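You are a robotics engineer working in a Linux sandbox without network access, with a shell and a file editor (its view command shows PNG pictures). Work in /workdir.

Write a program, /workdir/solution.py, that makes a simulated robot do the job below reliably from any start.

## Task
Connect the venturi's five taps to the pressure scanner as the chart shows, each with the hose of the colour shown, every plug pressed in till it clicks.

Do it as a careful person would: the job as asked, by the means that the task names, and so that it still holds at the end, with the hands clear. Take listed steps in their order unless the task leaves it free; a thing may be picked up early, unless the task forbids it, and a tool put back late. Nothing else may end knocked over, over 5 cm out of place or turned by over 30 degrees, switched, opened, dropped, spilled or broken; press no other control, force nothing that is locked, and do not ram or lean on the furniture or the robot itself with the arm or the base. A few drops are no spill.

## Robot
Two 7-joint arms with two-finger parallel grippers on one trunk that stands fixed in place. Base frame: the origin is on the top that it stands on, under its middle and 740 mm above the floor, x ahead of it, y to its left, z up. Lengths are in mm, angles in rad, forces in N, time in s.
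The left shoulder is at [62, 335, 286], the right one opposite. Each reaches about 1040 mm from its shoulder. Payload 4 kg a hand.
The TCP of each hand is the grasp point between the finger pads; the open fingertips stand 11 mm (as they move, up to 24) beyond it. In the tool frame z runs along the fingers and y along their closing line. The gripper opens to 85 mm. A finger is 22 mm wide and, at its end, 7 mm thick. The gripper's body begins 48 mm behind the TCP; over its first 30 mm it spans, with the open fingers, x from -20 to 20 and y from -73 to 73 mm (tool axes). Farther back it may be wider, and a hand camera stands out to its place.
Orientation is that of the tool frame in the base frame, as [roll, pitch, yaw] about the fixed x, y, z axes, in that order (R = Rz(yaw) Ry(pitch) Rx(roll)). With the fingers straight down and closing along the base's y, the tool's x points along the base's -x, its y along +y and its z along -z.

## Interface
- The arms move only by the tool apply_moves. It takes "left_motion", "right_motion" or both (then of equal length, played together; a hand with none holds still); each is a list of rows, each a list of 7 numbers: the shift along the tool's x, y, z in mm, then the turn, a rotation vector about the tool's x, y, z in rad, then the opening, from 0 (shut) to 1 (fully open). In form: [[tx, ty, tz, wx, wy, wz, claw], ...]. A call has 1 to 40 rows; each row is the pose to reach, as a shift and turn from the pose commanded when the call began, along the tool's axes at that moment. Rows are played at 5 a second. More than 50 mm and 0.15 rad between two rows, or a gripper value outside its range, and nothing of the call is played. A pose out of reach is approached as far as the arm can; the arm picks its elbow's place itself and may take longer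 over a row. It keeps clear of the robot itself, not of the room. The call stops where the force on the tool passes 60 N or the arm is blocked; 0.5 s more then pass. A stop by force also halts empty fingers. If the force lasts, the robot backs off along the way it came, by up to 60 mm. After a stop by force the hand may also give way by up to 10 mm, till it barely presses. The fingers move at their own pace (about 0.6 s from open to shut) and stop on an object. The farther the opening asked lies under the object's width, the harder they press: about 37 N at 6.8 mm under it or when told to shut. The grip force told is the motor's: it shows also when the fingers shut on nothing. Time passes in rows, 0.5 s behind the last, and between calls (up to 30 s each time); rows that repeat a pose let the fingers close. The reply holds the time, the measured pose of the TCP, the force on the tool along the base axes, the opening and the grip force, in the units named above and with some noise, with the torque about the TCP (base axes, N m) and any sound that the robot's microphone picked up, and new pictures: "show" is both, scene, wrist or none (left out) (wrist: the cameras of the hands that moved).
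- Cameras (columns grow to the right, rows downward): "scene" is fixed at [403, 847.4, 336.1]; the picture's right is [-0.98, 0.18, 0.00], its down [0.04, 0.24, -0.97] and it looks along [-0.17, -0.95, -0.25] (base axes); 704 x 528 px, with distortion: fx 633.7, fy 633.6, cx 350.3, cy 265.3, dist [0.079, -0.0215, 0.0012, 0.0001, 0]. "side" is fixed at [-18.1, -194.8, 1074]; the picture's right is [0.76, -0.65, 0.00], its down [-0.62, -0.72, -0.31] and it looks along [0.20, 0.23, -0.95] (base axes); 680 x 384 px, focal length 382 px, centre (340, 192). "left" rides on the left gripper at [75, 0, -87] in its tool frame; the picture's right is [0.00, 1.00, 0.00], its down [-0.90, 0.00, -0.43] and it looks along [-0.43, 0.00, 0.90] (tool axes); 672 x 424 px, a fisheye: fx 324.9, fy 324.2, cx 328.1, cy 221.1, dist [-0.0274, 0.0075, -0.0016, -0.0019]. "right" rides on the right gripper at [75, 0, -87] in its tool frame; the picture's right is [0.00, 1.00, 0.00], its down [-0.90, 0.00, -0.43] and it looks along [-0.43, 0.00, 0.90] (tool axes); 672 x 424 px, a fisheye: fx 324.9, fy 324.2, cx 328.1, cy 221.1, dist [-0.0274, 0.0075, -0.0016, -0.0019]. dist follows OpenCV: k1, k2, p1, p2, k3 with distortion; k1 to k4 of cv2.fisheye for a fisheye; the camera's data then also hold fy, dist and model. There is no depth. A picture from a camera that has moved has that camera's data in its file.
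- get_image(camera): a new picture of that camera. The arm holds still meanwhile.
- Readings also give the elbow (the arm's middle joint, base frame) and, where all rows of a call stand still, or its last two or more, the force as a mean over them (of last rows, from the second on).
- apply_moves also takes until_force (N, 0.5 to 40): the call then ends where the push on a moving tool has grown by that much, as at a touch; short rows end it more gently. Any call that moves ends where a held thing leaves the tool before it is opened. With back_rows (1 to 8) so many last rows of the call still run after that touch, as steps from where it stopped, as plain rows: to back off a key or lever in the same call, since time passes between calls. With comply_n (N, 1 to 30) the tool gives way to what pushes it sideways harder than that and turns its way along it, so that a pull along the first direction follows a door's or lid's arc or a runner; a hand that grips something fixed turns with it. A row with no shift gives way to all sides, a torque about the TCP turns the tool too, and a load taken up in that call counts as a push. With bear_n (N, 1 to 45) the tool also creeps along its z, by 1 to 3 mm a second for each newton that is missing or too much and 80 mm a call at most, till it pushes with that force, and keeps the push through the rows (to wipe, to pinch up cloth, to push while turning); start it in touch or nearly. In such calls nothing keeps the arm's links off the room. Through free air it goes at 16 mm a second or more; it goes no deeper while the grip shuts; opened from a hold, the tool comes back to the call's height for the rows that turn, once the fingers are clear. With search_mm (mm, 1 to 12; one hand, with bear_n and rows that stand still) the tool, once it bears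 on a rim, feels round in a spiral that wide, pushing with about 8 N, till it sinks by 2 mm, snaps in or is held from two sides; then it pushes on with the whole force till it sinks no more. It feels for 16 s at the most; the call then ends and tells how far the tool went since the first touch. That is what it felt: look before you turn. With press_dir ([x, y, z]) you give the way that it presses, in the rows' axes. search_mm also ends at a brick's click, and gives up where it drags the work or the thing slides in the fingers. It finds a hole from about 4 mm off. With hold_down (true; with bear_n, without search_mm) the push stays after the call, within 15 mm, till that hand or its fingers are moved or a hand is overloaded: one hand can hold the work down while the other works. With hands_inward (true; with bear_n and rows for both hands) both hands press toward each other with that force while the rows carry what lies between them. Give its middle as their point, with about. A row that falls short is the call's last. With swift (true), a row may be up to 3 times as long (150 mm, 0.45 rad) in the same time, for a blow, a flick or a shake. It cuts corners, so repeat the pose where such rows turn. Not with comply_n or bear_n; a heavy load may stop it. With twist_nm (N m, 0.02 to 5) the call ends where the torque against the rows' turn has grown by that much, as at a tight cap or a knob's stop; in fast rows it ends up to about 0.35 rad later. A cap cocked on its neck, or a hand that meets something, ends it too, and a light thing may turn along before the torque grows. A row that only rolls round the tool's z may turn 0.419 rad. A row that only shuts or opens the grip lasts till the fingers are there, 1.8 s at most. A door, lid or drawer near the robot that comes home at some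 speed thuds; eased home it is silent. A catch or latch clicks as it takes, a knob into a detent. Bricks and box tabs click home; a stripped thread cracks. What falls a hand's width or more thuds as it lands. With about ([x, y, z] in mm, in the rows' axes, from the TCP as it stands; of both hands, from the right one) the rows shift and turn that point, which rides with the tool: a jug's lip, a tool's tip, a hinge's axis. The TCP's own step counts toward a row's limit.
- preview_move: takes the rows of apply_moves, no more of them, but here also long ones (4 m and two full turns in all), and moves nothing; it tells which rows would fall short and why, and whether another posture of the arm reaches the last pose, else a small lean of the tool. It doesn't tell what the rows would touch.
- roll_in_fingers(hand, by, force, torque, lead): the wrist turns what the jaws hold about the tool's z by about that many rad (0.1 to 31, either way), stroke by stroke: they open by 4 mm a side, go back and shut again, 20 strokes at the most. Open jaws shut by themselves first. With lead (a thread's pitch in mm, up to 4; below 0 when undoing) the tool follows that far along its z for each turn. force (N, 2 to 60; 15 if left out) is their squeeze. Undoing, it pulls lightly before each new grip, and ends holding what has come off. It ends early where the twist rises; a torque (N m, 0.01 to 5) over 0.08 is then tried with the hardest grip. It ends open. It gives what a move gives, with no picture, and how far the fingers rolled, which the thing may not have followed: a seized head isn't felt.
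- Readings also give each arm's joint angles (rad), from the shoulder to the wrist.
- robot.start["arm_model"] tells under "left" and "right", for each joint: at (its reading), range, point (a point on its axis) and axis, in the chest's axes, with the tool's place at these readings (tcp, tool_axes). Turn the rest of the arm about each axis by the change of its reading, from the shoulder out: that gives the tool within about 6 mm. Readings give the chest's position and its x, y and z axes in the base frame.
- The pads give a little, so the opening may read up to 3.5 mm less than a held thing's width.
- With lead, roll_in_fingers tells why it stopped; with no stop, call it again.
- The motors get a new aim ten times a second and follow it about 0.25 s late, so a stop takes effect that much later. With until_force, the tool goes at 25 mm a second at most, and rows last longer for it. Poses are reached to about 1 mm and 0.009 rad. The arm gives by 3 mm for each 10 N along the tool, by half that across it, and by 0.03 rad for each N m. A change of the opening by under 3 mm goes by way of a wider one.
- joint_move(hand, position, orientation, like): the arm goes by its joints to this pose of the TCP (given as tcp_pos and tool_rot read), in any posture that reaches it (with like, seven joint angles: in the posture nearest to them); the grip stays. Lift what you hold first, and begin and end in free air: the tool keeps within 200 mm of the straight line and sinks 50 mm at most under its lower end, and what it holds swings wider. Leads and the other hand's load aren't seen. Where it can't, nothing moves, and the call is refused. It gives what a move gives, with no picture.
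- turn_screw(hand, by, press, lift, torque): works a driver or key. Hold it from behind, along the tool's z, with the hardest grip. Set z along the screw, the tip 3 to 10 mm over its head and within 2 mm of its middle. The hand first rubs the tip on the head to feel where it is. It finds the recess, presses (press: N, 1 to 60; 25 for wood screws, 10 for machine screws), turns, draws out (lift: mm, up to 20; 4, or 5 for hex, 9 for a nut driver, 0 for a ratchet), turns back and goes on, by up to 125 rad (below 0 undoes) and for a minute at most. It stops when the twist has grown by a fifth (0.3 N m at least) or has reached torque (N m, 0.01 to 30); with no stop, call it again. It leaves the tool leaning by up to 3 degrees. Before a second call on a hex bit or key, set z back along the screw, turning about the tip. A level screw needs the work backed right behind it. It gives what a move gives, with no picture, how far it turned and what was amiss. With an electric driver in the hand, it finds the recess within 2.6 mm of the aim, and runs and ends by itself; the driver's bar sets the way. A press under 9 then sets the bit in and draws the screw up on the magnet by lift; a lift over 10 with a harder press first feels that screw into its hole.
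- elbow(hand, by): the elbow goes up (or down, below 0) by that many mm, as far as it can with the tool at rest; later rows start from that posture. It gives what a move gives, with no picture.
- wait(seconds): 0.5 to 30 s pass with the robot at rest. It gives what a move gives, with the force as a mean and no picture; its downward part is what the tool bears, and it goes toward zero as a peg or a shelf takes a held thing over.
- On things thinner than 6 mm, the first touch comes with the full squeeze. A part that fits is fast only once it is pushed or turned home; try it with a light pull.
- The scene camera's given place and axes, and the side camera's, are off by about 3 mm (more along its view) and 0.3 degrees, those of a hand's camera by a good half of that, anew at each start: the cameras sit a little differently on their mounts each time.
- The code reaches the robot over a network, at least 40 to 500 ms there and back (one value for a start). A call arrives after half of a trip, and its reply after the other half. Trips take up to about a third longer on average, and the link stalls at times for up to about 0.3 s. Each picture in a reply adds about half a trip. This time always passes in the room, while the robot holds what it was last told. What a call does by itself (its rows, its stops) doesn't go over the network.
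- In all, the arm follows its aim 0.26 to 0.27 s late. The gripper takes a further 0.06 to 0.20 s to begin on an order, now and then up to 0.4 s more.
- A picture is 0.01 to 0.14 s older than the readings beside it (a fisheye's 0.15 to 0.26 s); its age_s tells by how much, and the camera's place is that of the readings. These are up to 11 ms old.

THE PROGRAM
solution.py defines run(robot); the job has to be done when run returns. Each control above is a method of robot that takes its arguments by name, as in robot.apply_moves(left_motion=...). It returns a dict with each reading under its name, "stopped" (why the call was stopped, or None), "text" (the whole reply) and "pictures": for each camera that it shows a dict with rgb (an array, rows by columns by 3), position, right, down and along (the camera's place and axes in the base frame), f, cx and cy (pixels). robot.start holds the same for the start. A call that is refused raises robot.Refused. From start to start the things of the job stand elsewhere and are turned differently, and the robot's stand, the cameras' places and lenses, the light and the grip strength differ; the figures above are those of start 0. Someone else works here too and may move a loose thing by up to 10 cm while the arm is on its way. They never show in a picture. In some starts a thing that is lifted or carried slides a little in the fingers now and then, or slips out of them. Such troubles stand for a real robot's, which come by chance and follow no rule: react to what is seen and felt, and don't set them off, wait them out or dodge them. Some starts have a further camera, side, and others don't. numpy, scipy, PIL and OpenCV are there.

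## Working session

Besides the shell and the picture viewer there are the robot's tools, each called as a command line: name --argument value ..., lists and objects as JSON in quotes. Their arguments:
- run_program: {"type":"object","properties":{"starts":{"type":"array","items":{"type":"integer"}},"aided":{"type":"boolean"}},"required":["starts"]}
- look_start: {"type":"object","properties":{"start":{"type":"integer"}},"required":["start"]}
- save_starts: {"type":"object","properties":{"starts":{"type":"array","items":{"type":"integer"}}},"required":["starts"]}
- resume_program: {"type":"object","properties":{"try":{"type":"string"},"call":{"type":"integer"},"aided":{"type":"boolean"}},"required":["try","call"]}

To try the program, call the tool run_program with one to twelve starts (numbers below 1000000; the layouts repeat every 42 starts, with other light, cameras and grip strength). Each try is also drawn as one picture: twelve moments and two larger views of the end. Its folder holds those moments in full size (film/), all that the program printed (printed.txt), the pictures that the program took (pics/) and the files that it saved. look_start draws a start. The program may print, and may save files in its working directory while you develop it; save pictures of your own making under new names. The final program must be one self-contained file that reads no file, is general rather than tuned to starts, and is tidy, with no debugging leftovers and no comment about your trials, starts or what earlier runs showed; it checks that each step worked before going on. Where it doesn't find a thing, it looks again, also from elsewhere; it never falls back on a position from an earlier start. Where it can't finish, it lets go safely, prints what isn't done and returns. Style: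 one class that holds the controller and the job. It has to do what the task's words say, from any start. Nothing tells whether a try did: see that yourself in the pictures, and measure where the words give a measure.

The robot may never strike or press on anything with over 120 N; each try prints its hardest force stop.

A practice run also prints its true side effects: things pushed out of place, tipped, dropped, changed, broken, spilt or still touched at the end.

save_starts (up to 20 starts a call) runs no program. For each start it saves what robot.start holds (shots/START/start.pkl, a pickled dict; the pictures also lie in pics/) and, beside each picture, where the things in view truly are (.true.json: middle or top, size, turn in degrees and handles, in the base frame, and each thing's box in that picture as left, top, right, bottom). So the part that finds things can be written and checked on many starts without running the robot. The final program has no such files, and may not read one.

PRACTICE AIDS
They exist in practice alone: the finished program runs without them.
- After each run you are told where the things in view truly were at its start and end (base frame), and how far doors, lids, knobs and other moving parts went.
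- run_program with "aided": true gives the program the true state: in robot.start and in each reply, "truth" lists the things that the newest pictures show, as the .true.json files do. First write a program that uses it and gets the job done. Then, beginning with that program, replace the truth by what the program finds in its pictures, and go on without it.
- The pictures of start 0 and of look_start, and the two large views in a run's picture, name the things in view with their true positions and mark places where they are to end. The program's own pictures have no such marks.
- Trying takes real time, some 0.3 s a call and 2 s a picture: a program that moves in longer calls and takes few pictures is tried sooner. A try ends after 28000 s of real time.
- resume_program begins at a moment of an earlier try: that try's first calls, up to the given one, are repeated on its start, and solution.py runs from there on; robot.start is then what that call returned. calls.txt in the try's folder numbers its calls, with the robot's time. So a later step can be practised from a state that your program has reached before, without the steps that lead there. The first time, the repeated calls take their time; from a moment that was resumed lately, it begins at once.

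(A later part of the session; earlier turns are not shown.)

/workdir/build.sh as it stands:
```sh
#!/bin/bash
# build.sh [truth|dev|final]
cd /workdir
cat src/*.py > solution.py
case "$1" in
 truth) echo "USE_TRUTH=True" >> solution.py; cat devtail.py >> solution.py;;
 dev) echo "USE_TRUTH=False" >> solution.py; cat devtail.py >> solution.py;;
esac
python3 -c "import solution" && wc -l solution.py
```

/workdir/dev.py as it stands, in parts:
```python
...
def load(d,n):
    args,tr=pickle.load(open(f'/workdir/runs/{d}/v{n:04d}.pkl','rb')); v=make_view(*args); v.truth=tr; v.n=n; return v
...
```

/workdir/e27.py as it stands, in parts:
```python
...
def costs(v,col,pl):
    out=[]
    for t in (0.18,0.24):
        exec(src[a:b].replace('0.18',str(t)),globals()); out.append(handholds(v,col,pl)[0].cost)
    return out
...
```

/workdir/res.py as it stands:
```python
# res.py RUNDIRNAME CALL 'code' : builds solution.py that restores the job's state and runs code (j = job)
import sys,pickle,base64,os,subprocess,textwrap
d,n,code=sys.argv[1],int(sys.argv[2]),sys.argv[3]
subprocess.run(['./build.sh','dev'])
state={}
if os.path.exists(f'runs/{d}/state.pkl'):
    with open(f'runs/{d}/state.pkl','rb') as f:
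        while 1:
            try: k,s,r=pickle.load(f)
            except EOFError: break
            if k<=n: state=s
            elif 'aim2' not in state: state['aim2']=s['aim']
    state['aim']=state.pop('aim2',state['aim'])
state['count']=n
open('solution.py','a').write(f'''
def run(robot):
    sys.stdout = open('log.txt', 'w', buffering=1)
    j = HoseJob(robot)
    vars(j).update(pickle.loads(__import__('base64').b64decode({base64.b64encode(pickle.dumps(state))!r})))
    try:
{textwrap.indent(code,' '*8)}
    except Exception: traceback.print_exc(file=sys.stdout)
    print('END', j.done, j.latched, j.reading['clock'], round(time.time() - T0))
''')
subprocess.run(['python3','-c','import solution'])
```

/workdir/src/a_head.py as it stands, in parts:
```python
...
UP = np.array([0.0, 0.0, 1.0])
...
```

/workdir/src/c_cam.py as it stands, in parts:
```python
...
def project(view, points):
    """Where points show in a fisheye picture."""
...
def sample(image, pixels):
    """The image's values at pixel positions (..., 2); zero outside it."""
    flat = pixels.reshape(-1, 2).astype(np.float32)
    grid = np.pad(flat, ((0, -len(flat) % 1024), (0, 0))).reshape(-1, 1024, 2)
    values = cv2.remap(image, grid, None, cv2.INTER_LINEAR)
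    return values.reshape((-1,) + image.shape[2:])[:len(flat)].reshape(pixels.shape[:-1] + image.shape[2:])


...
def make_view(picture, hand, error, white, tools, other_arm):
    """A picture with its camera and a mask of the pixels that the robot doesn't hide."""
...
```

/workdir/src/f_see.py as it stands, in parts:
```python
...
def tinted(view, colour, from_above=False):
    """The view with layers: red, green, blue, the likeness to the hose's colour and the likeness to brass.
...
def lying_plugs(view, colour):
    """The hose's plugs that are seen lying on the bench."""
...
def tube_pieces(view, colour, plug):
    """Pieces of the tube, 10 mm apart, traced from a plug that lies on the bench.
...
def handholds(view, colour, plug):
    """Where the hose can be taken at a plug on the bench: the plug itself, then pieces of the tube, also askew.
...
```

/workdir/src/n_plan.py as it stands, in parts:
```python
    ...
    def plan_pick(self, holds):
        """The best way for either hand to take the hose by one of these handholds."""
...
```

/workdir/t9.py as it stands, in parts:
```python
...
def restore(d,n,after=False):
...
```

```bash
cd /workdir && cut -c1-230 runs/031_start29/log.txt | head -150
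```

```text
  = rate_grips x -> [1.5, 0.1, 1.4, 6.0, 1.5, 0.0, 1.2, 6.0]
>> pick [green]
#235 500s joint l [329.6 511.7 379.6] F[-1.  0.  1.] w85.1 q[-0.53  0.03  0.07  1.6   0.    1.52 -1.5 ]   
#236 503s joint r [ 240.8 -161.1  336.4] F[-0. -0. -0.] w85.3 q[-0.1  -0.37 -0.74  1.98 -0.06  1.26 -0.79]   
#237 504s wait   
  = lying_plugs [{hand=right n=238} green] -> [{centre=[286.71  21.75   7.92] axis=[ 0.96 -0.29 -0.  ] score=0.87}] (0.3s)
  = plan_pick [[{centre=[286.71  21.75   7.92] axis=[ 0.96 -0.29 -0.  ] behind=0 index=0 cost=0.00 crossed=False opening=40.00} {centre=[250.77  27.17   7.99] axis=[0.98 0.21 0.  ] behind=37 index=1 cost=23.94 crossed=False openin
#239 509s joint r [ 352.  -124.3  337.1] F[-0.  0. -0.] w85.3 q[-0.94 -0.29 -1.26  1.83 -0.29  1.15  0.03]   
#240 510s wait   
  = lying_plugs [{hand=right n=241} green] -> [{centre=[286.74  21.61   7.94] axis=[ 0.96 -0.29  0.01] score=0.87}] (0.4s)
  = plan_pick [[{centre=[286.74  21.61   7.94] axis=[ 0.96 -0.29  0.01] behind=0 index=0 cost=0.00 crossed=False opening=40.00} {centre=[250.81  27.09   7.82] axis=[0.98 0.19 0.  ] behind=37 index=1 cost=24.19 crossed=False openin
#242 514s joint r [261.8 -68.3 334. ] F[ 0. -0. -0.] w85.3 q[-0.67 -0.32 -1.35  1.79 -0.18  1.25 -0.63]   
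#243 516s joint r [172.3 -45.6 337.3] F[-0. -0.  1.] w85.3 q[-0.41 -0.35 -1.41  1.76 -0.1   1.36 -1.25]   
#244 518s wait   
  = lying_plugs [{hand=right n=245} green] -> [{centre=[287.07  22.07   7.96] axis=[ 0.96 -0.29  0.  ] score=0.88} {centre=[80.99 84.85  7.97] axis=[-0.95  0.3  -0.01] score=0.82}] (0.3s)
  = plan_pick [[{centre=[287.07  22.07   7.96] axis=[ 0.96 -0.29  0.  ] behind=0 index=0 cost=0.00 crossed=False opening=40.00} {centre=[251.12  27.41   7.88] axis=[0.98 0.2  0.  ] behind=37 index=1 cost=16.04 crossed=False openin
#246 523s joint r [251.1  27.1 165.8] F[ 0. -1. -0.] w85.3 q[ 0.47  0.56 -0.89  1.84  0.52  0.99 -1.89]   
  = plug_near [{hand=right n=247} green {centre=[286.71  21.75   7.92] axis=[ 0.96 -0.29 -0.  ] score=0.87}] -> {centre=[286.09  22.12   6.86] axis=[ 0.96 -0.29 -0.01] score=0.92} (0.1s)
#248 525s apply r [250.7  27.4  84.7] F[-0.  0. -1.] w85.3   
  = plug_near [{hand=right n=249} green {centre=[286.09  22.12   6.86] axis=[ 0.96 -0.29 -0.01] score=0.92}] -> {centre=[285.55  21.82   5.37] axis=[ 0.95 -0.3  -0.01] score=0.86} (0.1s)
#250 527s apply r [248.6  29.2  48.4] F[-1. -0.  1.] w30.6   
#251 529s apply r [249.6  28.2  23.7] F[ 0. -1.  3.] w30.6 {'until_force': 8}  
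#252 531s apply r [248.7  25.4  24.2] F[-2. -6.  7.] w4.4   
#253 536s apply r [248.8  27.2 303.2] F[-0. -0. -1.] w4.0   
>> take_other_end [green right]
  = plan_meeting [green right {centre=[37.44 -1.95 18.5 ] axis=[1. 0. 0.]} {centre=[-83.75   0.   161.26] axis=[0. 0. 1.]}] -> {cost=0.30 socket={right:[205.23 210.31  49.57] left:[324.98 320.53  47.33]} lean={right:0.00 left:0.00
#254 538s joint r [352.7 -59.9 307. ] F[-0.  0. -1.] w4.0 q[ 0.42  0.3  -0.47  1.53  0.17  1.4  -1.7 ]   
#255 540s joint r [ 426.2 -169.5  341.6] F[ 1. -0. -0.] w4.0 q[ 0.41  0.21  0.    1.5   0.    1.43 -1.67]   
#256 543s joint l [418.8  81.4 354.6] F[-0. -1. -1.] w85.1 q[ 0.25  0.29  0.1   1.56 -0.65  1.45 -1.28]   
#257 545s joint l [435.7  20.7 231.7] F[-0.  1.  0.] w85.1 q[ 0.33  0.48  0.04  1.7  -0.74  1.11 -1.16]   
  = hanging_plug [{hand=left n=258} green {centre=[400. -90. 180.] axis=[-0. -0. -1.]} 150] -> {centre=[ 392.25 -115.98  130.86] axis=[-0.16 -0.12 -0.98] score=0.74} (0.3s)
#259 547s wait   
  = hanging_plug [{hand=left n=260} green {centre=[ 392.25 -115.98  130.86] axis=[-0.16 -0.12 -0.98] score=0.74} 150] -> {centre=[ 387.36 -113.95  131.62] axis=[-0.2  -0.11 -0.97] score=0.83} (0.3s)
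#261 549s apply r [ 438.4 -144.8  389. ] F[ 0. -0. -0.] w4.0   
  = hanging_plug [{hand=left n=262} green {centre=[400. -90. 180.] axis=[-0.2  -0.11 -0.97] score=0.83} 40] -> {centre=[406.67 -77.21 185.08] axis=[-0.19 -0.15 -0.97] score=0.80} (0.2s)
#263 550s wait   
  = hanging_plug [{hand=left n=264} green {centre=[406.67 -77.21 185.08] axis=[-0.19 -0.15 -0.97] score=0.80} 40] -> {centre=[410.54 -78.71 183.79] axis=[-0.15 -0.12 -0.98] score=0.84} (0.2s)
#265 552s apply l [428.5 -27.7 213.4] F[-0.  0.  0.] w85.1   
  = hanging_plug [{hand=left n=266} green {centre=[410.54 -78.71 183.79] axis=[-0.15 -0.12 -0.98] score=0.84} 25] -> {centre=[410.26 -75.26 184.59] axis=[-0.16 -0.15 -0.98] score=0.87} (0.1s)
#267 554s apply l [412.  -65.8 201. ] F[0. 1. 0.] w85.1   
  = hanging_plug [{hand=left n=268} green {centre=[410.26 -75.26 184.59] axis=[-0.16 -0.15 -0.98] score=0.87} 15] -> {centre=[409.07 -76.27 184.99] axis=[-0.17 -0.15 -0.97] score=0.92} (0.2s)
#269 555s apply l [411.5 -66.7 202.1] F[ 0. -1.  0.] w85.1   
#270 557s apply l [411.5 -66.7 201.8] F[-0. -0.  0.] w15.9   
  = held_plug [{hand=left n=271} green {centre=[ 5.27  0.   19.51] axis=[0.59 0.   0.81]}] -> {centre=[ 4.46 -2.7  20.73] axis=[ 0.62 -0.02  0.79] score=0.84} (0.2s)
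>> plug_in [green]
>> let_go [right]
#272 559s apply l [412.1 -66.3 300. ] F[ 0. -0. -1.] w15.9 r [ 448.7 -173.3  329.6] F[ 0. -1. -1.] w4.0   
#273 561s apply r [ 448.6 -173.2  329.7] F[-0.  0. -0.] w85.2   
#274 562s apply r [ 462.9 -221.4  380.2] F[ 0. -0.  0.] w85.2   
>> take_other_end [green left]
  = held_plug [{hand=left n=275} green {centre=[ 4.46 -2.7  20.73] axis=[ 0.62 -0.02  0.79] score=0.84}] -> {centre=[ 4.52 -2.73 20.62] axis=[ 0.62 -0.02  0.79] score=0.84} (0.2s)
  = plan_meeting [green left {centre=[ 4.52 -2.73 20.62] axis=[ 0.62 -0.02  0.79] score=0.84} {centre=[-95.     0.   167.43] axis=[0. 0. 1.]}] -> {cost=0.86 socket={left:[324.98 320.53  47.33] right:[205.23 210.31  49.57]} lean={l
#276 567s joint r [ 330.2 -512.   379.9] F[-0.  0.  0.] w85.2 q[-0.47  0.02  0.13  1.6  -0.01  1.52 -1.49]   
#277 570s joint l [378.2 -46.3 295.3] F[ 0.  0. -1.] w15.7 q[ 0.39  0.55 -0.38  1.29 -0.25  1.41 -1.52]   
#278 572s joint l [463.6 -19.2 347.3] F[0. 0. 0.] w15.7 q[ 0.39  0.64 -0.72  0.97  0.41  1.66 -1.81]   
#279 576s joint r [ 356.9 -383.6  320.4] F[-0.  0. -0.] w85.2 q[-0.13  0.04 -0.2   1.81  0.26  1.38 -0.65]   
#280 579s joint r [ 346.1 -255.8  281. ] F[-0. -0. -1.] w85.2 q[ 0.21  0.05 -0.55  2.02  0.53  1.24  0.19]   
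#281 582s joint r [ 275.9 -122.5  255. ] F[-0. -0.  0.] w85.2 q[ 0.43  0.08 -1.03  2.23  0.8   1.11  1.01]   
#282 584s joint r [285.2 -65.2 231.2] F[-0. -0. -1.] w85.2 q[ 0.63  0.34 -0.98  2.12  0.96  1.24  0.8 ]   
  = hanging_plug [{hand=right n=283} green {centre=[400. -90. 180.] axis=[-0. -0. -1.]} 150] -> {centre=[436.86 -85.41 174.09] axis=[ 0.32  0.42 -0.85] score=0.85} (0.3s)
#284 585s wait   
  = hanging_plug [{hand=right n=285} green {centre=[436.86 -85.41 174.09] axis=[ 0.32  0.42 -0.85] score=0.85} 150] -> {centre=[435.95 -86.81 175.05] axis=[ 0.32  0.4  -0.86] score=0.86} (0.4s)
#286 587s apply l [427.5 -23.  352.2] F[ 1. -0. -0.] w15.7   
  = hanging_plug [{hand=right n=287} green {centre=[400. -90. 180.] axis=[ 0.32  0.4  -0.86] score=0.86} 40] -> {centre=[398.   -88.53 180.65] axis=[ 0.34  0.41 -0.85] score=0.84} (0.2s)
#288 589s apply r [346.9 -66.9 209.4] F[-0.  0. -0.] w85.2   
  = hanging_plug [{hand=right n=289} green {centre=[398.   -88.53 180.65] axis=[ 0.34  0.41 -0.85] score=0.84} 25] -> {centre=[394.56 -87.28 181.93] axis=[ 0.36  0.39 -0.85] score=0.84} (0.2s)
#290 591s wait   
  = hanging_plug [{hand=right n=291} green {centre=[394.56 -87.28 181.93] axis=[ 0.36  0.39 -0.85] score=0.84} 25] -> {centre=[394.53 -87.43 182.06] axis=[ 0.36  0.4  -0.85] score=0.83} (0.2s)
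#292 592s apply r [383.1 -89.2 196.6] F[ 1.  1. -1.] w85.2   
  = hanging_plug [{hand=right n=293} green {centre=[394.53 -87.43 182.06] axis=[ 0.36  0.4  -0.85] score=0.83} 15] -> {centre=[394.81 -87.84 182.21] axis=[ 0.36  0.4  -0.85] score=0.86} (0.2s)
#294 594s apply r [383.  -89.  196.7] F[ 0.  0. -1.] w85.2   
#295 596s apply r [383.  -89.1 196.6] F[-0. -0. -1.] w15.5   
  = held_plug [{hand=right n=296} green {centre=[ 5.27  0.   19.51] axis=[0.59 0.   0.81]}] -> {centre=[ 5.78  0.72 18.74] axis=[ 0.59 -0.01  0.81] score=0.84} (0.2s)
  = held_plug [{hand=left n=297} green {centre=[ 4.52 -2.73 20.62] axis=[ 0.62 -0.02  0.79] score=0.84}] -> {centre=[ 4.08 -2.7  21.64] axis=[ 0.59 -0.01  0.81] score=0.89} (0.2s)
>> plug_in [green]
  = plan_carry x -> {cost=1.00 detour=[0 0 0] lean={left:45.00 right:195.00}}
  = plan_carry x -> {cost=7.68 detour=[-70 0 0] lean={left:45.00 right:195.00}}
  = plan_carry x -> {cost=6.82 detour=[70 0 0] lean={left:45.00 right:195.00}}
  = plan_carry x -> None
#298 602s apply l [332.6 324.6 197.2] F[1. 0. 0.] w15.7 r [200.3 208.8 199.3] F[ 1. -0.  0.] w15.5   
#299 604s apply l [332.2 324.5 110. ] F[-0.  1.  1.] w15.7 r [199.1 209.3 111.7] F[ 0.  0. -1.] w15.5   
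>> press_in [green left]
  = held_plug [{hand=left n=300} green {centre=[ 4.08 -2.7  21.64] axis=[ 0.59 -0.01  0.81] score=0.89}] -> {centre=[ 4.6  -2.77 20.38] axis=[ 0.6 -0.   0.8] score=0.85} (0.2s)
#301 605s apply l [333.2 323.9  95.6] F[ 0. -1.  1.] w15.7   
#302 608s apply l [331.4 325.6  89. ] F[-1.  3.  1.] w15.7 {'until_force': 6} STOP stopped in row 9 (left hand): the force on the tool changed by as much as was asked; the commanded pose now lies on the row's line, as far along as
  = height_of [left] -> 9.59 (0.0s)
#303 611s apply l [331.3 326.5  79.2] F[0. 0. 0.] w15.7 {'bear_n': 16} STOP stopped in row 10 (left hand): it sank and bears again, or is held from two sides; the commanded pose is now the measured one ['the left tool went since t
  = height_of [left] -> -0.12 (0.0s)
  = press_in [green left] -> True (0.2s)
>> press_in [green right]
  = held_plug [{hand=right n=304} green {centre=[ 5.78  0.72 18.74] axis=[ 0.59 -0.01  0.81] score=0.84}] -> {centre=[ 5.49  0.75 19.19] axis=[ 0.59 -0.01  0.81] score=0.82} (0.2s)
#305 612s apply r [198.3 208.3  97.1] F[ 0. -0. -1.] w15.5   
#306 616s apply r [199.8 208.4  86.5] F[ 1. -2. -1.] w15.5 {'until_force': 6} STOP stopped in row 13 (right hand): the force on the tool changed by as much as was asked; the commanded pose now lies on the row's line, as far along 
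  = height_of [right] -> 5.18 (0.0s)
  = height_of [right] -> 5.18 (0.0s)
#307 619s apply r [199.7 208.4  81.5] F[ 0. -2. -8.] w15.5 {'until_force': 15} STOP stopped in row 14 (right hand): the force on the tool changed by as much as was asked; the commanded pose now lies on the row's line, as far along
  = height_of [right] -> 0.21 (0.0s)
  = press_in [green right] -> True (0.3s)
>> leave_plug [green left]
#308 620s apply l [331.3 326.5  79.1] F[0. 2. 0.] w29.8   
#309 625s apply l [362.8 358.9 139.5] F[-0.  0.  0.] w29.8 {'until_force': 5}  
>> leave_plug [green right]
#310 627s apply r [199.6 208.7  81.5] F[-0.  0.  1.] w29.8   
#311 632s apply r [155.1 196.8 144.6] F[ 1.  1. -0.] w29.8 {'until_force': 5}  
>> withdraw []
#312 634s apply l [362.6 359.2 251.5] F[-0.  1.  1.] w29.8 r [156.  196.8 253.9] F[-0.  0.  0.] w29.8   
#313 635s apply l [362.6 359.1 251.3] F[-1. -0. -0.] w85.2 r [156.  196.8 253.5] F[-1. -1. -0.] w85.4   
END ['red', 'white', 'yellow', 'green'] 8 635.2 962
```

View /workdir/runs/031_start29/film.png

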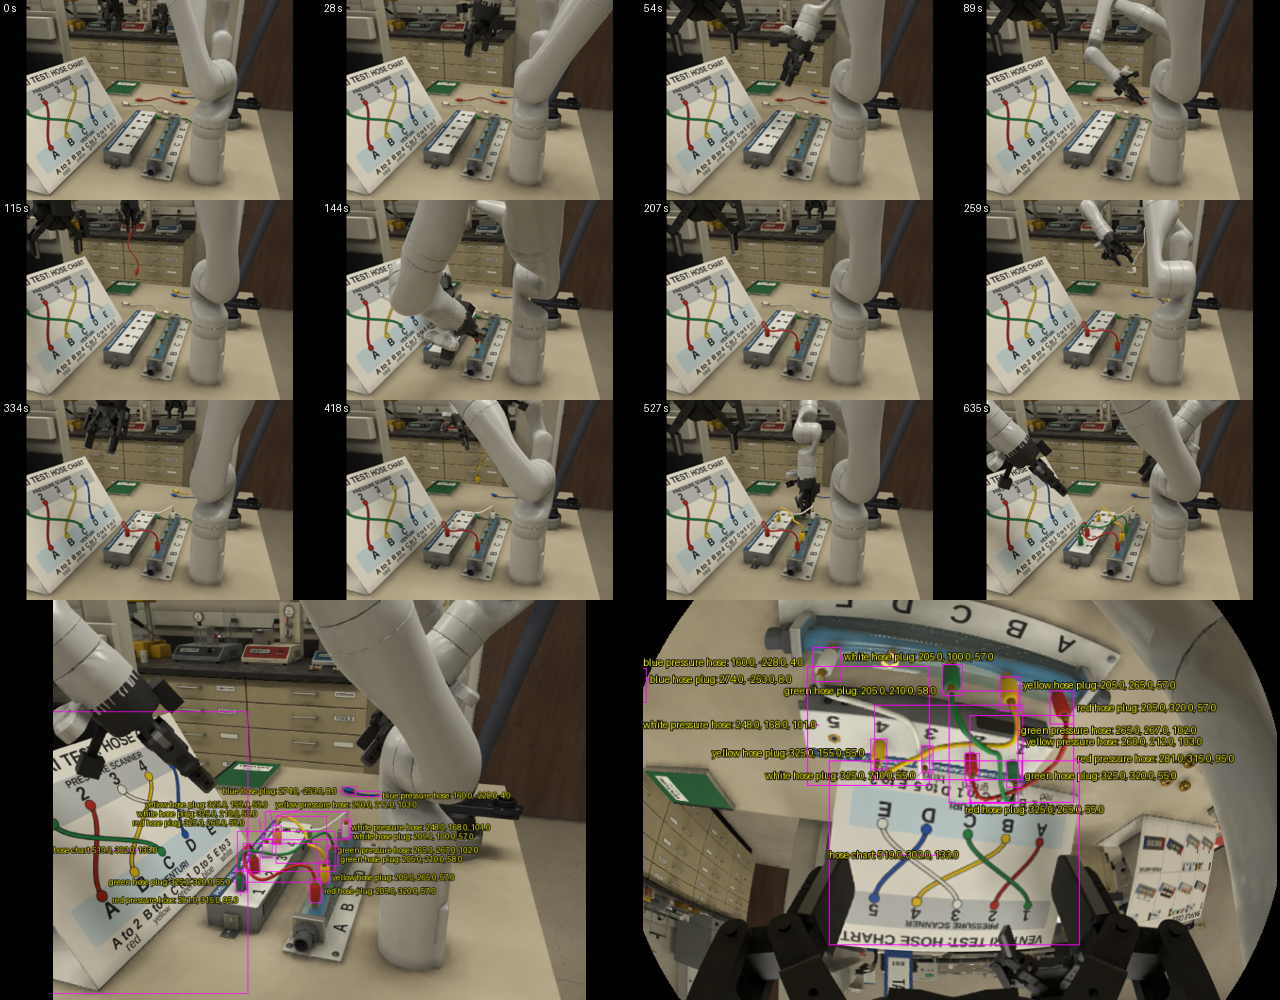

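```bash
cd /workdir && python3 res.py 029_start29 234 'global handholds
plain = handholds
for colour, least in (("blue", 105), ("green", 70)):
    j.setbacks, j.misses = 0, []
    j.grip_costs = j.rate_grips(colour)
    def far(v, c, p):
        hs = plain(v, c, p)
        for h in hs: h.cost += 1000 * (h.behind < least)
        return hs
    handholds = far
    j.attempt(j.pick, colour)
    handholds = plain
    if colour == "blue": j.connect(colour)
' 
```

```text
1704 solution.py
```

resume_program --try "029_start29" --call 234

```text
start 29: the program ran to its end; ended at 722 s after 106 calls; force stops 0; side effects: none; picture: runs/032_start29/film.png
truly, at the start (base frame, mm): red pressure hose middle [322.0, -180.0, 4.0]; red hose plug middle [205.0, -165.0, 8.0], turned -84.0 degrees; red hose plug middle [432.0, -140.0, 8.0], turned -84.0 degrees; yellow pressure hose middle [164.0, -284.0, 4.0]; yellow hose plug middle [76.0, -208.0, 8.0], turned -118.0 degrees; yellow hose plug middle [278.0, -314.0, 8.0], turned -118.0 degrees; green pressure hose middle [175.0, 28.0, 4.0]; green hose plug middle [74.0, 87.0, 8.0], turned -107.0 degrees; green hose plug middle [292.0, 20.0, 8.0], turned -107.0 degrees; blue pressure hose middle [160.0, -228.0, 4.0]; blue hose plug middle [69.0, -155.0, 8.0], turned -115.0 degrees; blue hose plug middle [274.0, -253.0, 8.0], turned -115.0 degrees; white pressure hose middle [362.0, -79.0, 4.0]; white hose plug middle [256.0, -29.0, 8.0], turned -102.0 degrees; white hose plug middle [479.0, -77.0, 8.0], turned -102.0 degrees; venturi logbook middle [578.0, -290.0, 7.0], turned -177.0 degrees
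truly, at the end (base frame, mm): red pressure hose middle [282.0, 314.0, 109.0]; red hose plug middle [325.0, 265.0, 55.0], turned 31.0 degrees; red hose plug middle [205.0, 320.0, 57.0], turned 16.0 degrees; yellow pressure hose middle [260.0, 212.0, 103.0]; yellow hose plug middle [205.0, 265.0, 57.0], turned 48.0 degrees; yellow hose plug middle [325.0, 155.0, 55.0], turned -125.0 degrees; green pressure hose middle [175.0, 28.0, 4.0]; green hose plug middle [74.0, 87.0, 8.0], turned -107.0 degrees; green hose plug middle [292.0, 20.0, 8.0], turned -107.0 degrees; blue pressure hose middle [257.0, 103.0, 108.0]; blue hose plug middle [205.0, 155.0, 57.0], turned -55.0 degrees; blue hose plug middle [325.0, 100.0, 55.0], turned -120.0 degrees; white pressure hose middle [249.0, 168.0, 95.0]; white hose plug middle [325.0, 210.0, 55.0], turned 164.0 degrees; white hose plug middle [205.0, 100.0, 57.0], turned 155.0 degrees
```

```bash
cd /workdir && grep -v "hanging_plug\|plan_carry\|wait" runs/032_start29/log.txt | sed 's/plan_pick .* -> /plan_pick -> /' | cut -c1-210 | awk 'NR<48' ; echo ....; sed 's/plan_pick .* -> /plan_pick -> /' runs/032_start29/log.txt | cut -c1-210 | tail -22
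```

```text
  = rate_grips x -> [2.8, 3.1, 8.2, 6.2, 1.7, 0.0, 1.4, 7.3]
>> pick [blue]
#235 502s joint l [329.9 511.2 379.6] F[-1.  0.  1.] w85.1 q[-0.53  0.03  0.07  1.6  -0.    1.52 -1.5 ]   
#236 505s joint r [ 240.6 -160.9  336.8] F[-1. -0. -1.] w85.1 q[-0.1  -0.38 -0.74  1.98 -0.06  1.26 -0.8 ]   
  = lying_plugs [{hand=right n=238} blue] -> [{centre=[ 269.51 -250.26    7.97] axis=[ 0.91 -0.42 -0.  ] score=0.92} {centre=[  74.64 -158.09    7.95] axis=[-0.91  0.42 -0.01] score=0.82}] (0.3s)
  = plan_pick -> {hold={centre=[ 269.51 -250.26    7.97] axis=[ 0.91 -0.42 -0.  ] behind=0 index=0 cost=1000.00 crossed=False opening=40.00} hand=left grip={centre=[-1.85  0.   24.68] axis=[0.59 0.   0.81]} lea
#239 510s joint r [ 351.7 -124.8  336.5] F[ 0.  0. -0.] w85.1 q[-0.94 -0.29 -1.25  1.83 -0.29  1.15  0.02]   
  = lying_plugs [{hand=right n=241} blue] -> [{centre=[ 269.84 -250.46    7.94] axis=[ 0.9  -0.44 -0.01] score=0.89} {centre=[  74.96 -158.5     7.98] axis=[-0.9   0.43 -0.  ] score=0.80}] (0.3s)
  = plan_pick -> {hold={centre=[ 269.84 -250.46    7.94] axis=[ 0.9  -0.44 -0.01] behind=0 index=0 cost=1000.00 crossed=False opening=40.00} hand=left grip={centre=[-1.85  0.   24.68] axis=[0.59 0.   0.81]} lea
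#242 516s joint r [262.5 -68.6 334. ] F[ 0. -0.  0.] w85.1 q[-0.66 -0.32 -1.33  1.8  -0.18  1.25 -0.64]   
#243 518s joint r [172.5 -46.  337.3] F[ 0. -0.  0.] w85.1 q[-0.41 -0.35 -1.41  1.77 -0.1   1.36 -1.26]   
  = lying_plugs [{hand=right n=245} blue] -> [{centre=[  75.09 -157.62    7.96] axis=[-0.91  0.42 -0.  ] score=0.90} {centre=[ 270.15 -249.81    7.97] axis=[ 0.91 -0.42 -0.  ] score=0.89}] (0.2s)
  = plan_pick -> {hold={centre=[ 270.15 -249.81    7.97] axis=[ 0.91 -0.42 -0.  ] behind=0 index=0 cost=1000.00 crossed=False opening=40.00} hand=left grip={centre=[-1.85  0.   24.68] axis=[0.59 0.   0.81]} lea
#246 523s joint r [ 307.8 -278.2  334.2] F[ 0. -0. -0.] w85.1 q[-0.86 -0.33 -0.98  1.92 -0.03  1.32 -1.24]   
  = lying_plugs [{hand=right n=248} blue] -> [{centre=[ 269.21 -250.97    7.97] axis=[ 0.91 -0.42 -0.  ] score=0.90} {centre=[  74.13 -158.67    7.95] axis=[-0.9   0.43 -0.  ] score=0.69}] (0.3s)
  = plan_pick -> {hold={centre=[ 269.21 -250.97    7.97] axis=[ 0.91 -0.42 -0.  ] behind=0 index=0 cost=1000.00 crossed=False opening=40.00} hand=left grip={centre=[-1.85  0.   24.68] axis=[0.59 0.   0.81]} lea
#249 528s joint r [ 330.4 -512.1  380.3] F[0. 0. 0.] w85.1 q[-0.73  0.03 -0.14  1.59  0.    1.52 -1.5 ]   
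#250 531s joint l [339.3 276.3 377.7] F[0. 0. 0.] w85.1 q[-0.26 -0.15 -0.41  1.76 -0.01  1.42 -1.32]   
#251 533s joint l [201.  117.5 336.2] F[-0.  0. -0.] w85.1 q[-0.06 -0.34 -0.95  1.92 -0.04  1.31 -1.13]   
  = lying_plugs [{hand=left n=253} blue] -> [{centre=[ 270.19 -252.26    7.97] axis=[ 0.9  -0.43 -0.  ] score=0.74}] (0.2s)
  = plan_pick -> {hold={centre=[ 270.19 -252.26    7.97] axis=[ 0.9  -0.43 -0.  ] behind=0 index=0 cost=1000.01 crossed=False opening=40.00} hand=left grip={centre=[-1.85  0.   24.68] axis=[0.59 0.   0.81]} lea
#254 537s joint l [218.7 290.7 336.3] F[0. 0. 0.] w85.1 q[-0.15 -0.47 -0.45  2.08  0.05  1.4  -1.21]   
  = lying_plugs [{hand=left n=256} blue] -> [{centre=[520.05 212.89   8.02] axis=[-0.82  0.58 -0.  ] score=0.43}] (0.3s)
#257 543s joint l [404.1 166.  319. ] F[ 0.  0. -1.] w85.1 q[ 0.57  0.18 -0.51  1.92  0.84  1.31 -1.78]   
#258 546s joint l [ 252.  -243.3  164.4] F[-1. -1. -0.] w85.1 q[ 1.29  0.83 -0.56  1.75  1.63  1.23 -2.35]   
  = plug_near [{hand=left n=259} blue {centre=[ 269.21 -250.97    7.97] axis=[ 0.91 -0.42 -0.  ] score=0.90}] -> {centre=[ 270.53 -249.01    7.69] axis=[ 0.9  -0.43 -0.  ] score=0.91} (0.1s)
#260 548s apply l [ 253.  -240.4   83.4] F[ 0. -0. -0.] w85.1   
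  = plug_near [{hand=left n=261} blue {centre=[ 270.53 -249.01    7.69] axis=[ 0.9  -0.43 -0.  ] score=0.91}] -> {centre=[ 271.07 -248.83    7.53] axis=[ 0.9  -0.43  0.01] score=0.92} (0.1s)
#262 550s apply l [ 252.4 -239.1   48.6] F[ 1. -0. -0.] w40.4   
#263 552s apply l [ 253.4 -239.8   22.7] F[ 0.  0. -0.] w40.4 {'until_force': 8}  
#264 553s apply l [ 253.6 -239.6   23.1] F[2. 1. 1.] w15.9   
  = held_plug [{hand=left n=265} blue {centre=[-1.36  0.85 25.11] axis=[0.59 0.   0.81]}] -> {centre=[-1.37 -2.78 25.29] axis=[ 0.59 -0.03  0.8 ] score=0.90} (0.2s)
#266 558s apply l [ 253.3 -240.5  304.3] F[0. 0. 0.] w15.9   
  = rate_grips x -> [2.8, 3.1, 8.8, 6.3, 1.8, 0.0, 1.3, 7.3]
>> take_other_end [blue left]
  = held_plug [{hand=left n=267} blue {centre=[-1.37 -2.78 25.29] axis=[ 0.59 -0.03  0.8 ] score=0.90}] -> {centre=[-1.29 -2.86 25.12] axis=[ 0.6  -0.03  0.8 ] score=0.86} (0.2s)
  = plan_meeting [blue left {centre=[-1.29 -2.86 25.12] axis=[ 0.6  -0.03  0.8 ] score=0.86} {centre=[-95.     0.   166.92] axis=[0. 0. 1.]}] -> {cost=3.26 socket={left:[325.13 100.53  47.33] right:[205.27 155.
#268 576s joint l [396.2 -43.8 292.9] F[1. 0. 0.] w15.9 q[ 0.99  0.49 -0.28  1.43  0.69  1.39 -1.12]   
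#269 580s joint l [426.5  21.7 346.6] F[-0.  0. -1.] w15.9 q[ 0.73  0.41  0.06  1.22 -0.03  1.52 -0.25]   
#270 582s joint r [ 355.3 -270.8  387.1] F[0. 0. 0.] w85.0 q[-0.09 -0.05 -0.12  1.66 -0.15  1.51 -1.03]   
#271 585s joint r [214.3 -89.8 399.2] F[-0. -1. -0.] w85.1 q[ 0.65 -0.14 -0.01  1.74 -0.31  1.5  -0.57]   
#272 588s joint r [257.7 -83.1 287.8] F[-1.  1. -1.] w85.1 q[ 1.08  0.05 -0.07  1.91  0.28  1.21  0.29]   
#273 591s joint r [224.6  35.9 231.6] F[-0. -0. -0.] w85.1 q[ 1.47  0.24 -0.17  2.08  0.87  0.94  1.14]   
#277 596s apply l [457.2  75.5 345.7] F[0. 1. 0.] w15.9   
#281 599s apply r [295.1  50.9 207.8] F[-1.  0. -0.] w84.7   
#283 600s apply r [335.3  60.5 194.1] F[-0. -1. -1.] w84.7   
#285 602s apply r [335.8  61.9 195.5] F[-0.  0.  0.] w85.1   
....
#324 697s joint l [226.7 169.9 337.5] F[-2. -0.  0.] w85.4 q[-0.31 -0.46 -0.48  2.06 -0.41  1.35  0.97]   
#325 698s wait   
  = lying_plugs [{hand=left n=326} green] -> [{centre=[287.21  22.77   7.93] axis=[ 0.96 -0.29 -0.  ] score=0.86} {centre=[80.34 85.25  7.96] axis=[-0.96  0.29 -0.01] score=0.80}] (0.3s)
  = plan_pick -> {hold={centre=[140.12  27.8    8.09] axis=[-0.87  0.5   0.  ] behind=87 index=18 cost=32.55 crossed=False opening=30.00} hand=left grip={centre=[ 0.  0. 17.] axis=[1. 0. 0.]} lean=[0. 0. 1.] co
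#327 702s joint l [207.  356.  335.9] F[ 0. -0. -1.] w85.4 q[-0.68 -0.53  0.02  2.15 -0.24  1.44  1.25]   
#328 704s wait   
  = lying_plugs [{hand=left n=329} green] -> [{centre=[79.93 84.48  7.97] axis=[-0.96  0.29 -0.  ] score=0.83} {centre=[287.58  21.6    7.99] axis=[ 0.96 -0.29  0.  ] score=0.78}] (0.2s)
  = plan_pick -> {hold={centre=[139.78  26.92   8.02] axis=[-0.86  0.51  0.  ] behind=87 index=18 cost=33.70 crossed=True opening=30.00} hand=left grip={centre=[ 0.  0. 17.] axis=[1. 0. 0.]} lean=[0. 0. 1.] cos
#330 707s joint l [270.  273.1 244.3] F[-0. -0.  0.] w85.4 q[-0.12 -0.03 -0.58  2.13  0.16  1.18  1.49]   
#331 709s joint l [140.2  27.7 165. ] F[1. 0. 1.] w85.4 q[ 0.43  0.47 -1.16  2.11  0.55  0.92  1.75]   
  = plug_near [{hand=left n=332} green {centre=[80.34 85.25  7.96] axis=[-0.96  0.29 -0.01] score=0.80}] -> {centre=[78.67 83.57  7.12] axis=[-0.96  0.29 -0.01] score=0.91} (0.1s)
#333 711s apply l [137.9  26.7  82.6] F[-1. -0.  1.] w85.4   
  = plug_near [{hand=left n=334} green {centre=[78.67 83.57  7.12] axis=[-0.96  0.29 -0.01] score=0.91}] -> {centre=[78.91 82.94  7.38] axis=[-0.96  0.29 -0.02] score=0.91} (0.1s)
#335 713s apply l [137.2  25.4  49.8] F[ 0. -1.  0.] w30.4   
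#336 715s apply l [137.5  23.8  29.5] F[-0.  0.  1.] w30.4 {'until_force': 8} STOP stopped in row 8 (left hand): the force on the tool changed by as much as was asked; the commanded pose now lies on the row's l
#337 716s apply l [137.7  23.7  29.5] F[-1. -0.  0.] w30.4   
#338 718s apply l [137.2  23.9  90.7] F[-0. -0. -1.] w30.4   
Setback: the fingers missed the hose
>> withdraw []
#339 720s apply l [137.5  24.5 249. ] F[-0.  0.  0.] w30.4   
#340 722s apply l [137.5  24.5 248.8] F[ 0. -0. -0.] w85.2   
END ['red', 'white', 'yellow', 'blue'] 8 721.9 367
```

```bash
cd /workdir && cat > e31.py <<'E'
from t9 import *
import t9,contextlib,io
d='032_start29'
for n in (238,241,245,248):
    v=make_view(*pickle.load(open(f'runs/{d}/v{n:04d}.pkl','rb'))[0]); v.n=n
    for c in ('blue','green'):
      with contextlib.redirect_stdout(io.StringIO()):
        ps=lying_plugs(v,c)
      for p in ps:
        pcs=tube_pieces(v,c,p)
        like=tinted(v,c,True).layers[...,3]
        print(n,c,p.centre,len(pcs),[round(float(sample(like,project(v,q.centre[None]-4.5*UP))[0]),2) for q in pcs], [int(q.bare) for q in pcs])
        print('    ',[sample(v.rgb,project(v,q.centre[None]-4.5*UP))[0].astype(int).tolist() for q in pcs[::3]])
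E
python3 e31.py; grep -n "HUES" src/d_rig.py
```

```text
238 blue [ 269.51 -250.26    7.97] 13 [1.0, 0.83, 1.0, 1.0, 1.0, 1.0, 0.9, 0.85, 0.92, 0.69, 1.0, 0.88, 0.9] [1, 1, 1, 1, 1, 1, 1, 1, 1, 1, 1, 1, 1]
     [[52, 76, 135], [42, 61, 109], [57, 74, 123], [72, 89, 136], [59, 79, 133]]
238 blue [  74.64 -158.09    7.95] 13 [0.88, 0.76, 1.0, 1.0, 0.98, 0.98, 0.91, 0.83, 0.86, 0.91, 0.89, 0.84, 0.67] [1, 1, 1, 1, 1, 1, 1, 1, 1, 1, 1, 1, 1]
     [[62, 79, 129], [52, 70, 122], [58, 76, 127], [55, 71, 123], [71, 87, 132]]
238 green [286.43  21.32   7.94] 13 [0.99, 0.94, 0.85, 0.9, 0.9, 0.83, 0.87, 0.87, 0.81, 0.52, 0.78, 0.77, 0.77] [1, 1, 1, 1, 1, 1, 1, 1, 1, 1, 1, 1, 1]
     [[26, 62, 29], [47, 92, 56], [58, 97, 63], [84, 121, 86], [68, 110, 72]]
241 blue [ 269.84 -250.46    7.94] 13 [0.92, 0.95, 0.9, 1.0, 1.0, 1.0, 0.86, 0.77, 0.56, 0.73, 0.73, 0.88, 0.68] [1, 1, 1, 1, 1, 1, 1, 1, 1, 1, 1, 1, 1]
     [[53, 71, 123], [51, 73, 127], [55, 70, 115], [53, 65, 102], [48, 58, 93]]
241 blue [  74.96 -158.5     7.98] 13 [0.8, 0.89, 0.9, 0.88, 0.75, 0.88, 0.82, 0.86, 0.68, 0.77, 0.89, 0.63, 0.83] [1, 1, 1, 1, 1, 1, 1, 1, 1, 1, 1, 1, 1]
     [[62, 77, 122], [54, 69, 116], [57, 71, 118], [56, 69, 109], [42, 54, 91]]
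241 green [286.9   20.84   7.94] 6 [0.98, 0.8, 0.89, 0.87, 0.97, 0.96] [1, 1, 1, 1, 1, 1]
     [[36, 76, 41], [47, 84, 52]]
245 blue [  75.09 -157.62    7.96] 13 [1.0, 0.97, 1.0, 0.99, 0.99, 0.99, 0.96, 0.92, 0.96, 0.91, 0.82, 0.69, 0.77] [1, 1, 1, 1, 1, 1, 1, 1, 1, 1, 1, 1, 1]
     [[41, 58, 104], [40, 60, 111], [44, 61, 107], [50, 68, 119], [52, 65, 108]]
245 blue [ 270.15 -249.81    7.97] 13 [0.96, 0.88, 0.96, 0.96, 0.95, 0.99, 0.98, 1.0, 0.75, 0.89, 0.94, 1.0, 0.94] [1, 1, 1, 1, 1, 1, 1, 1, 1, 1, 1, 1, 1]
     [[56, 75, 127], [48, 66, 117], [49, 65, 113], [52, 68, 114], [49, 68, 119]]
245 green [286.89  21.94   7.96] 13 [0.84, 0.87, 0.86, 0.78, 0.73, 0.81, 0.85, 0.96, 0.87, 0.61, 0.56, 0.98, 0.65] [1, 1, 1, 1, 1, 1, 1, 1, 1, 1, 1, 1, 1]
     [[65, 105, 70], [50, 86, 56], [50, 89, 57], [82, 119, 85], [63, 98, 66]]
245 green [80.82 84.75  7.97] 13 [0.85, 0.76, 0.9, 0.91, 0.94, 0.92, 0.86, 0.95, 0.68, 0.74, 0.52, 0.7, 0.78] [1, 1, 1, 1, 1, 1, 1, 1, 1, 1, 1, 1, 1]
     [[70, 114, 75], [68, 117, 75], [62, 104, 68], [71, 109, 75], [69, 118, 79]]
248 blue [ 269.21 -250.97    7.97] 13 [0.94, 0.87, 0.85, 0.86, 0.96, 1.0, 0.97, 0.65, 0.75, 0.57, 0.92, 0.82, 0.83] [1, 1, 1, 1, 1, 1, 1, 1, 1, 1, 1, 1, 1]
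     [[47, 67, 118], [52, 66, 112], [47, 68, 124], [86, 100, 145], [57, 73, 124]]
248 blue [  74.13 -158.67    7.95] 13 [0.92, 0.88, 0.81, 0.79, 0.9, 0.84, 0.84, 0.96, 0.79, 0.89, 0.87, 0.68, 0.77] [1, 1, 1, 1, 1, 1, 1, 1, 1, 1, 1, 1, 1]
     [[56, 73, 124], [72, 88, 142], [58, 74, 121], [64, 82, 134], [67, 84, 134]]
248 green [286.04  20.46   7.95] 13 [0.37, 0.97, 0.61, 0.65, 0.8, 0.98, 0.98, 0.43, 0.49, 0.39, 0.37, 0.65, 0.54] [1, 1, 1, 1, 1, 1, 1, 1, 1, 1, 1, 1, 1]
     [[49, 74, 47], [47, 76, 47], [42, 80, 45], [72, 102, 71], [72, 107, 71]]
6:HUES = {"red": (0.80, 0.17, 0.16), "yellow": (0.93, 0.76, 0.14), "green": (0.23, 0.56, 0.27),
105:    apart = angle(samples[:, None], np.array([HUES[c] for c in COLOURS]))
```

```bash
cd /workdir && cat > e31.py <<'E'
from t9 import *
import t9,contextlib,io
d='032_start29'; j,m=restore(d,239)
for n in (238,):
    v=make_view(*pickle.load(open(f'runs/{d}/v{n:04d}.pkl','rb'))[0]); v.n=n
    with contextlib.redirect_stdout(io.StringIO()):
        hs=[h for p in lying_plugs(v,'blue') for h in handholds(v,'blue',p)]
        ps=[(h,j.plan_pick([h])) for h in hs]
    for h,p in ps:
        if (h.index-1)%3==0 or p: print(int(h.plug.centre[0]),h.behind,(h.index-1)%3,h.centre[:2].round(),round(float(h.cost)),p and (p.hand[0],round(float(p.costs.min()))))
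E
python3 e31.py; cat src/m_ctl.py | sed -n 1,110p
```

```text
269 0 2 [ 270. -250.] 0 ('l', 3)
269 37 0 [ 235. -240.] 4 ('l', 10)
269 37 1 [ 235. -240.] 7 ('l', 13)
269 37 2 [ 235. -240.] 13 ('l', 19)
269 47 0 [ 225. -241.] 4 ('l', 10)
269 47 1 [ 225. -241.] 6 ('l', 13)
269 47 2 [ 225. -241.] 6 ('l', 13)
269 57 0 [ 215. -243.] 4 ('l', 10)
269 57 1 [ 215. -243.] 7 ('l', 13)
269 57 2 [ 215. -243.] 7 ('l', 13)
269 67 0 [ 206. -246.] 4 ('l', 11)
269 67 1 [ 206. -246.] 8 ('l', 14)
269 67 2 [ 206. -246.] 8 ('l', 14)
269 77 0 [ 196. -250.] 10 ('l', 17)
269 77 1 [ 196. -250.] 13 ('l', 19)
269 77 2 [ 196. -250.] 13 ('l', 20)
269 87 0 [ 187. -254.] 10 ('l', 19)
269 87 1 [ 187. -254.] 14 ('l', 20)
269 87 2 [ 187. -254.] 14 ('l', 22)
269 97 0 [ 177. -257.] 11 None
269 97 1 [ 177. -257.] 14 ('l', 23)
269 107 0 [ 168. -258.] 12 None
269 117 0 [ 158. -256.] 12 None
269 127 0 [ 149. -251.] 12 None
269 137 0 [ 141. -245.] 13 None
269 147 0 [ 135. -237.] 14 None
74 0 2 [  75. -158.] 0 ('l', 6)
74 37 0 [ 105. -179.] 4 ('l', 11)
74 37 1 [ 105. -179.] 11 ('l', 18)
74 37 2 [ 105. -179.] 7 ('l', 15)
74 47 0 [ 110. -187.] 4 ('l', 10)
74 47 1 [ 110. -187.] 6 ('l', 14)
74 47 2 [ 110. -187.] 6 ('l', 16)
74 57 0 [ 115. -196.] 4 ('l', 11)
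74 57 1 [ 115. -196.] 7 ('l', 17)
74 67 0 [ 119. -205.] 4 ('l', 13)
74 77 0 [ 123. -214.] 10 ('l', 21)
74 87 0 [ 127. -223.] 10 None
74 97 0 [ 131. -232.] 11 None
74 107 0 [ 137. -240.] 12 None
74 117 0 [ 144. -247.] 12 None
74 127 0 [ 152. -253.] 12 None
74 137 0 [ 161. -257.] 13 None
74 147 0 [ 171. -257.] 14 None

# ---------------------------------------------------------------- the controller and the job

TRAVEL_FLOOR, HANGING_FLOOR = 160.0, 260.0
WRIST_BEND = 0.25  # a move by the joints must not end with the wrist straighter than this
LOOKOUTS = (("right", 290, -170), ("right", 400, -110), ("right", 220, -60), ("right", 330, -320),
            ("left", 250, 130), ("left", 250, 330))
DETOURS = ((0, 0, 0), (-70, 0, 0), (70, 0, 0), (0, -70, 0))


class HoseJob:
    def __init__(self, robot):
        self.robot = robot
        self.reading = robot.start
        chest, chest_axes = np.array(robot.start["chest position"]), np.array(robot.start["chest axes"])
        self.arms = {h: arm_from_model(robot.start["arm_model"][h], chest, chest_axes) for h in HANDS}
        self.claw = {h: 1.0 for h in HANDS}
        self.mount_error = {h: np.zeros(6) for h in HANDS}
        self.held = {h: None for h in HANDS}
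        self.latched = 0
        self.random = np.random.default_rng(0)
        self.boxes = [chart_box(np.array([380.0, 200.0, 0.0]), 0.0, 400)]  # the back of the bench, till it is seen
        self.white = {h: np.ones(3) for h in HANDS}
        self.aim = {h: self.pose(h) for h in HANDS}
        self.sockets = {}
        self.done = []
        self.misses = []
        self.setbacks = 0
        self.rig_box = self.grip_costs = self.meeting = None

    # ------------------------------------------------ readings

    def call(self, name, **arguments):
        self.reading = getattr(self.robot, name)(**arguments)
        self.listen(self.reading)
        return self.reading["stopped"]

    def listen(self, reply):
        """Counts the plugs that are latched: one snaps as it goes in and pops as it comes out."""
        for line in reply["text"].splitlines():
            if line.startswith("heard"):
                self.latched += line.count("snap") - line.count("pop")

    def pose(self, hand):
        return (np.array(self.reading[hand + "_tcp_pos"], float),
                Rotation.from_euler("xyz", self.reading[hand + "_tool_rot"]).as_matrix())

    def joints(self, hand):
        return np.array([self.reading[hand + "_joint angles"]], float)

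    def width(self, hand):
        return float(np.clip(self.reading[hand + "_grip_width"], 0, 85))

    def look(self, hand):
        """A new picture of a hand's camera, with the camera's pose corrected for its mount."""
        reply = self.robot.get_image(camera=hand)
        self.listen(reply)
        return make_view(reply["pictures"][hand], hand, self.mount_error[hand], self.white[hand],
                         {h: (*self.pose(h), self.width(h)) for h in HANDS}, self.body(OTHER[hand]))

    # ------------------------------------------------ clearance

    def body(self, hand):
        return np.vstack([arm_spheres(self.arms[hand], self.joints(hand), self.width(hand))[0],
                          self.arms[hand].column])

    def room_gaps(self, spheres):
        """Gaps from spheres to the bench's fixtures, the mast and the bounds of the work space."""
        centres = spheres[..., :3]
        nearest = (np.array([475.0, 760.0]) - np.abs(centres[..., :2] - [175.0, 0.0])).min(-1)
        for box in self.boxes:
            nearest = np.minimum(nearest, box_distance(centres, box))
        return np.minimum(nearest - spheres[..., 3], sphere_gaps(spheres, MAST))

    def clearance(self, hand, q, width, other=None):
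        """For postures q, the least gap to the room and to the robot itself (other: the other arm's spheres)."""
        arm = self.arms[hand]
        spheres = arm_spheres(arm, q, width)
        other = self.arms[OTHER[hand]].column if other is None else other
        front, upper = spheres[:, :-20:2, None], spheres[:, None, -9:]
        own = (length(front[..., :3] - upper[..., :3]) - front[..., 3] - upper[..., 3]).min((1, 2))
        robot = np.minimum(sphere_gaps(spheres[:, :-9], arm.column).min(1), sphere_gaps(spheres, other).min(1))
        return np.minimum(self.room_gaps(spheres[:, 12:]).min(1), np.minimum(own, robot) - 15)

    # ------------------------------------------------ motion

    def play(self, paths, **options):
        """One call of rows through lists of poses. Keeps track of the commanded poses; tells why it stopped."""
        motions = {}
        for hand, path in paths.items():
            place, axes = self.aim[hand]
            motions[hand + "_motion"] = [np.r_[(p - place) @ axes, turn_vector(axes.T @ r), self.claw[hand]].tolist()
                                         for p, r in path]
        stopped = self.call("apply_moves", **motions, **options)
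        for hand, path in paths.items():
            short = "out of reach" in self.reading["text"] or length(path[-1][0] - self.pose(hand)[0]) > 10
            stopped = stopped or short and "fell short"
            self.aim[hand] = self.pose(hand) if stopped or "bear_n" in options else path[-1]
        return stopped

    def glide(self, goals, step=25.0, **options):
        """Moves one hand or both in straight lines to their goal poses; tells whether they got there."""
        count = max(max(length(p - self.aim[h][0]) / step, length(turn_vector(self.aim[h][1].T @ r)) / 0.09)
                    for h, (p, r) in goals.items())
        shares = np.r_[np.linspace(0, 1, int(count) + 2)[1:], 1]
        paths = {h: [between(self.aim[h], goals[h], s) for s in shares] for h in goals}
        return not any(self.play({h: paths[h][i:i + 40] for h in paths}, **options) for i in range(0, len(shares), 40))

    def shift(self, hand, by, **options):
        place, axes = self.aim[hand]
```

```bash
cd /workdir && python3 res.py 029_start29 234 'global handholds
plain = handholds
j.setbacks, j.misses = 0, []
j.grip_costs = j.rate_grips("blue")
for colour, least in (("blue", 85), ("blue", 115), ("blue", 145)):
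    def far(v, c, p):
        hs = plain(v, c, p)
        for h in hs: h.cost += 1000 * (h.behind < least) - 8
        return hs
    handholds = far
    j.attempt(j.pick, colour)
    j.attempt(j.empty_hands)
    handholds = plain
j.connect("blue")
' 
```

```text
1704 solution.py
```

resume_program --try "029_start29" --call 234

```text
start 29: the program ran to its end; ended at 738 s after 109 calls; force stops 0; side effects: none; picture: runs/033_start29/film.png
truly, at the start (base frame, mm): red pressure hose middle [322.0, -180.0, 4.0]; red hose plug middle [205.0, -165.0, 8.0], turned -84.0 degrees; red hose plug middle [432.0, -140.0, 8.0], turned -84.0 degrees; yellow pressure hose middle [164.0, -284.0, 4.0]; yellow hose plug middle [76.0, -208.0, 8.0], turned -118.0 degrees; yellow hose plug middle [278.0, -314.0, 8.0], turned -118.0 degrees; green pressure hose middle [175.0, 28.0, 4.0]; green hose plug middle [74.0, 87.0, 8.0], turned -107.0 degrees; green hose plug middle [292.0, 20.0, 8.0], turned -107.0 degrees; blue pressure hose middle [160.0, -228.0, 4.0]; blue hose plug middle [69.0, -155.0, 8.0], turned -115.0 degrees; blue hose plug middle [274.0, -253.0, 8.0], turned -115.0 degrees; white pressure hose middle [362.0, -79.0, 4.0]; white hose plug middle [256.0, -29.0, 8.0], turned -102.0 degrees; white hose plug middle [479.0, -77.0, 8.0], turned -102.0 degrees; venturi logbook middle [578.0, -290.0, 7.0], turned -177.0 degrees
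truly, at the end (base frame, mm): red pressure hose middle [282.0, 314.0, 109.0]; red hose plug middle [325.0, 265.0, 55.0], turned 31.0 degrees; red hose plug middle [205.0, 320.0, 57.0], turned 16.0 degrees; yellow pressure hose middle [260.0, 212.0, 103.0]; yellow hose plug middle [205.0, 265.0, 57.0], turned 48.0 degrees; yellow hose plug middle [325.0, 155.0, 55.0], turned -125.0 degrees; green pressure hose middle [175.0, 28.0, 4.0]; green hose plug middle [74.0, 87.0, 8.0], turned -107.0 degrees; green hose plug middle [292.0, 20.0, 8.0], turned -107.0 degrees; blue pressure hose middle [251.0, 108.0, 114.0]; blue hose plug middle [325.0, 100.0, 55.0], turned 140.0 degrees; blue hose plug middle [205.0, 155.0, 57.0], turned -77.0 degrees; white pressure hose middle [249.0, 169.0, 98.0]; white hose plug middle [325.0, 210.0, 55.0], turned 164.0 degrees; white hose plug middle [205.0, 100.0, 57.0], turned 155.0 degrees; hose chart middle [519.0, 302.0, 133.0], turned -93.0 degrees
```

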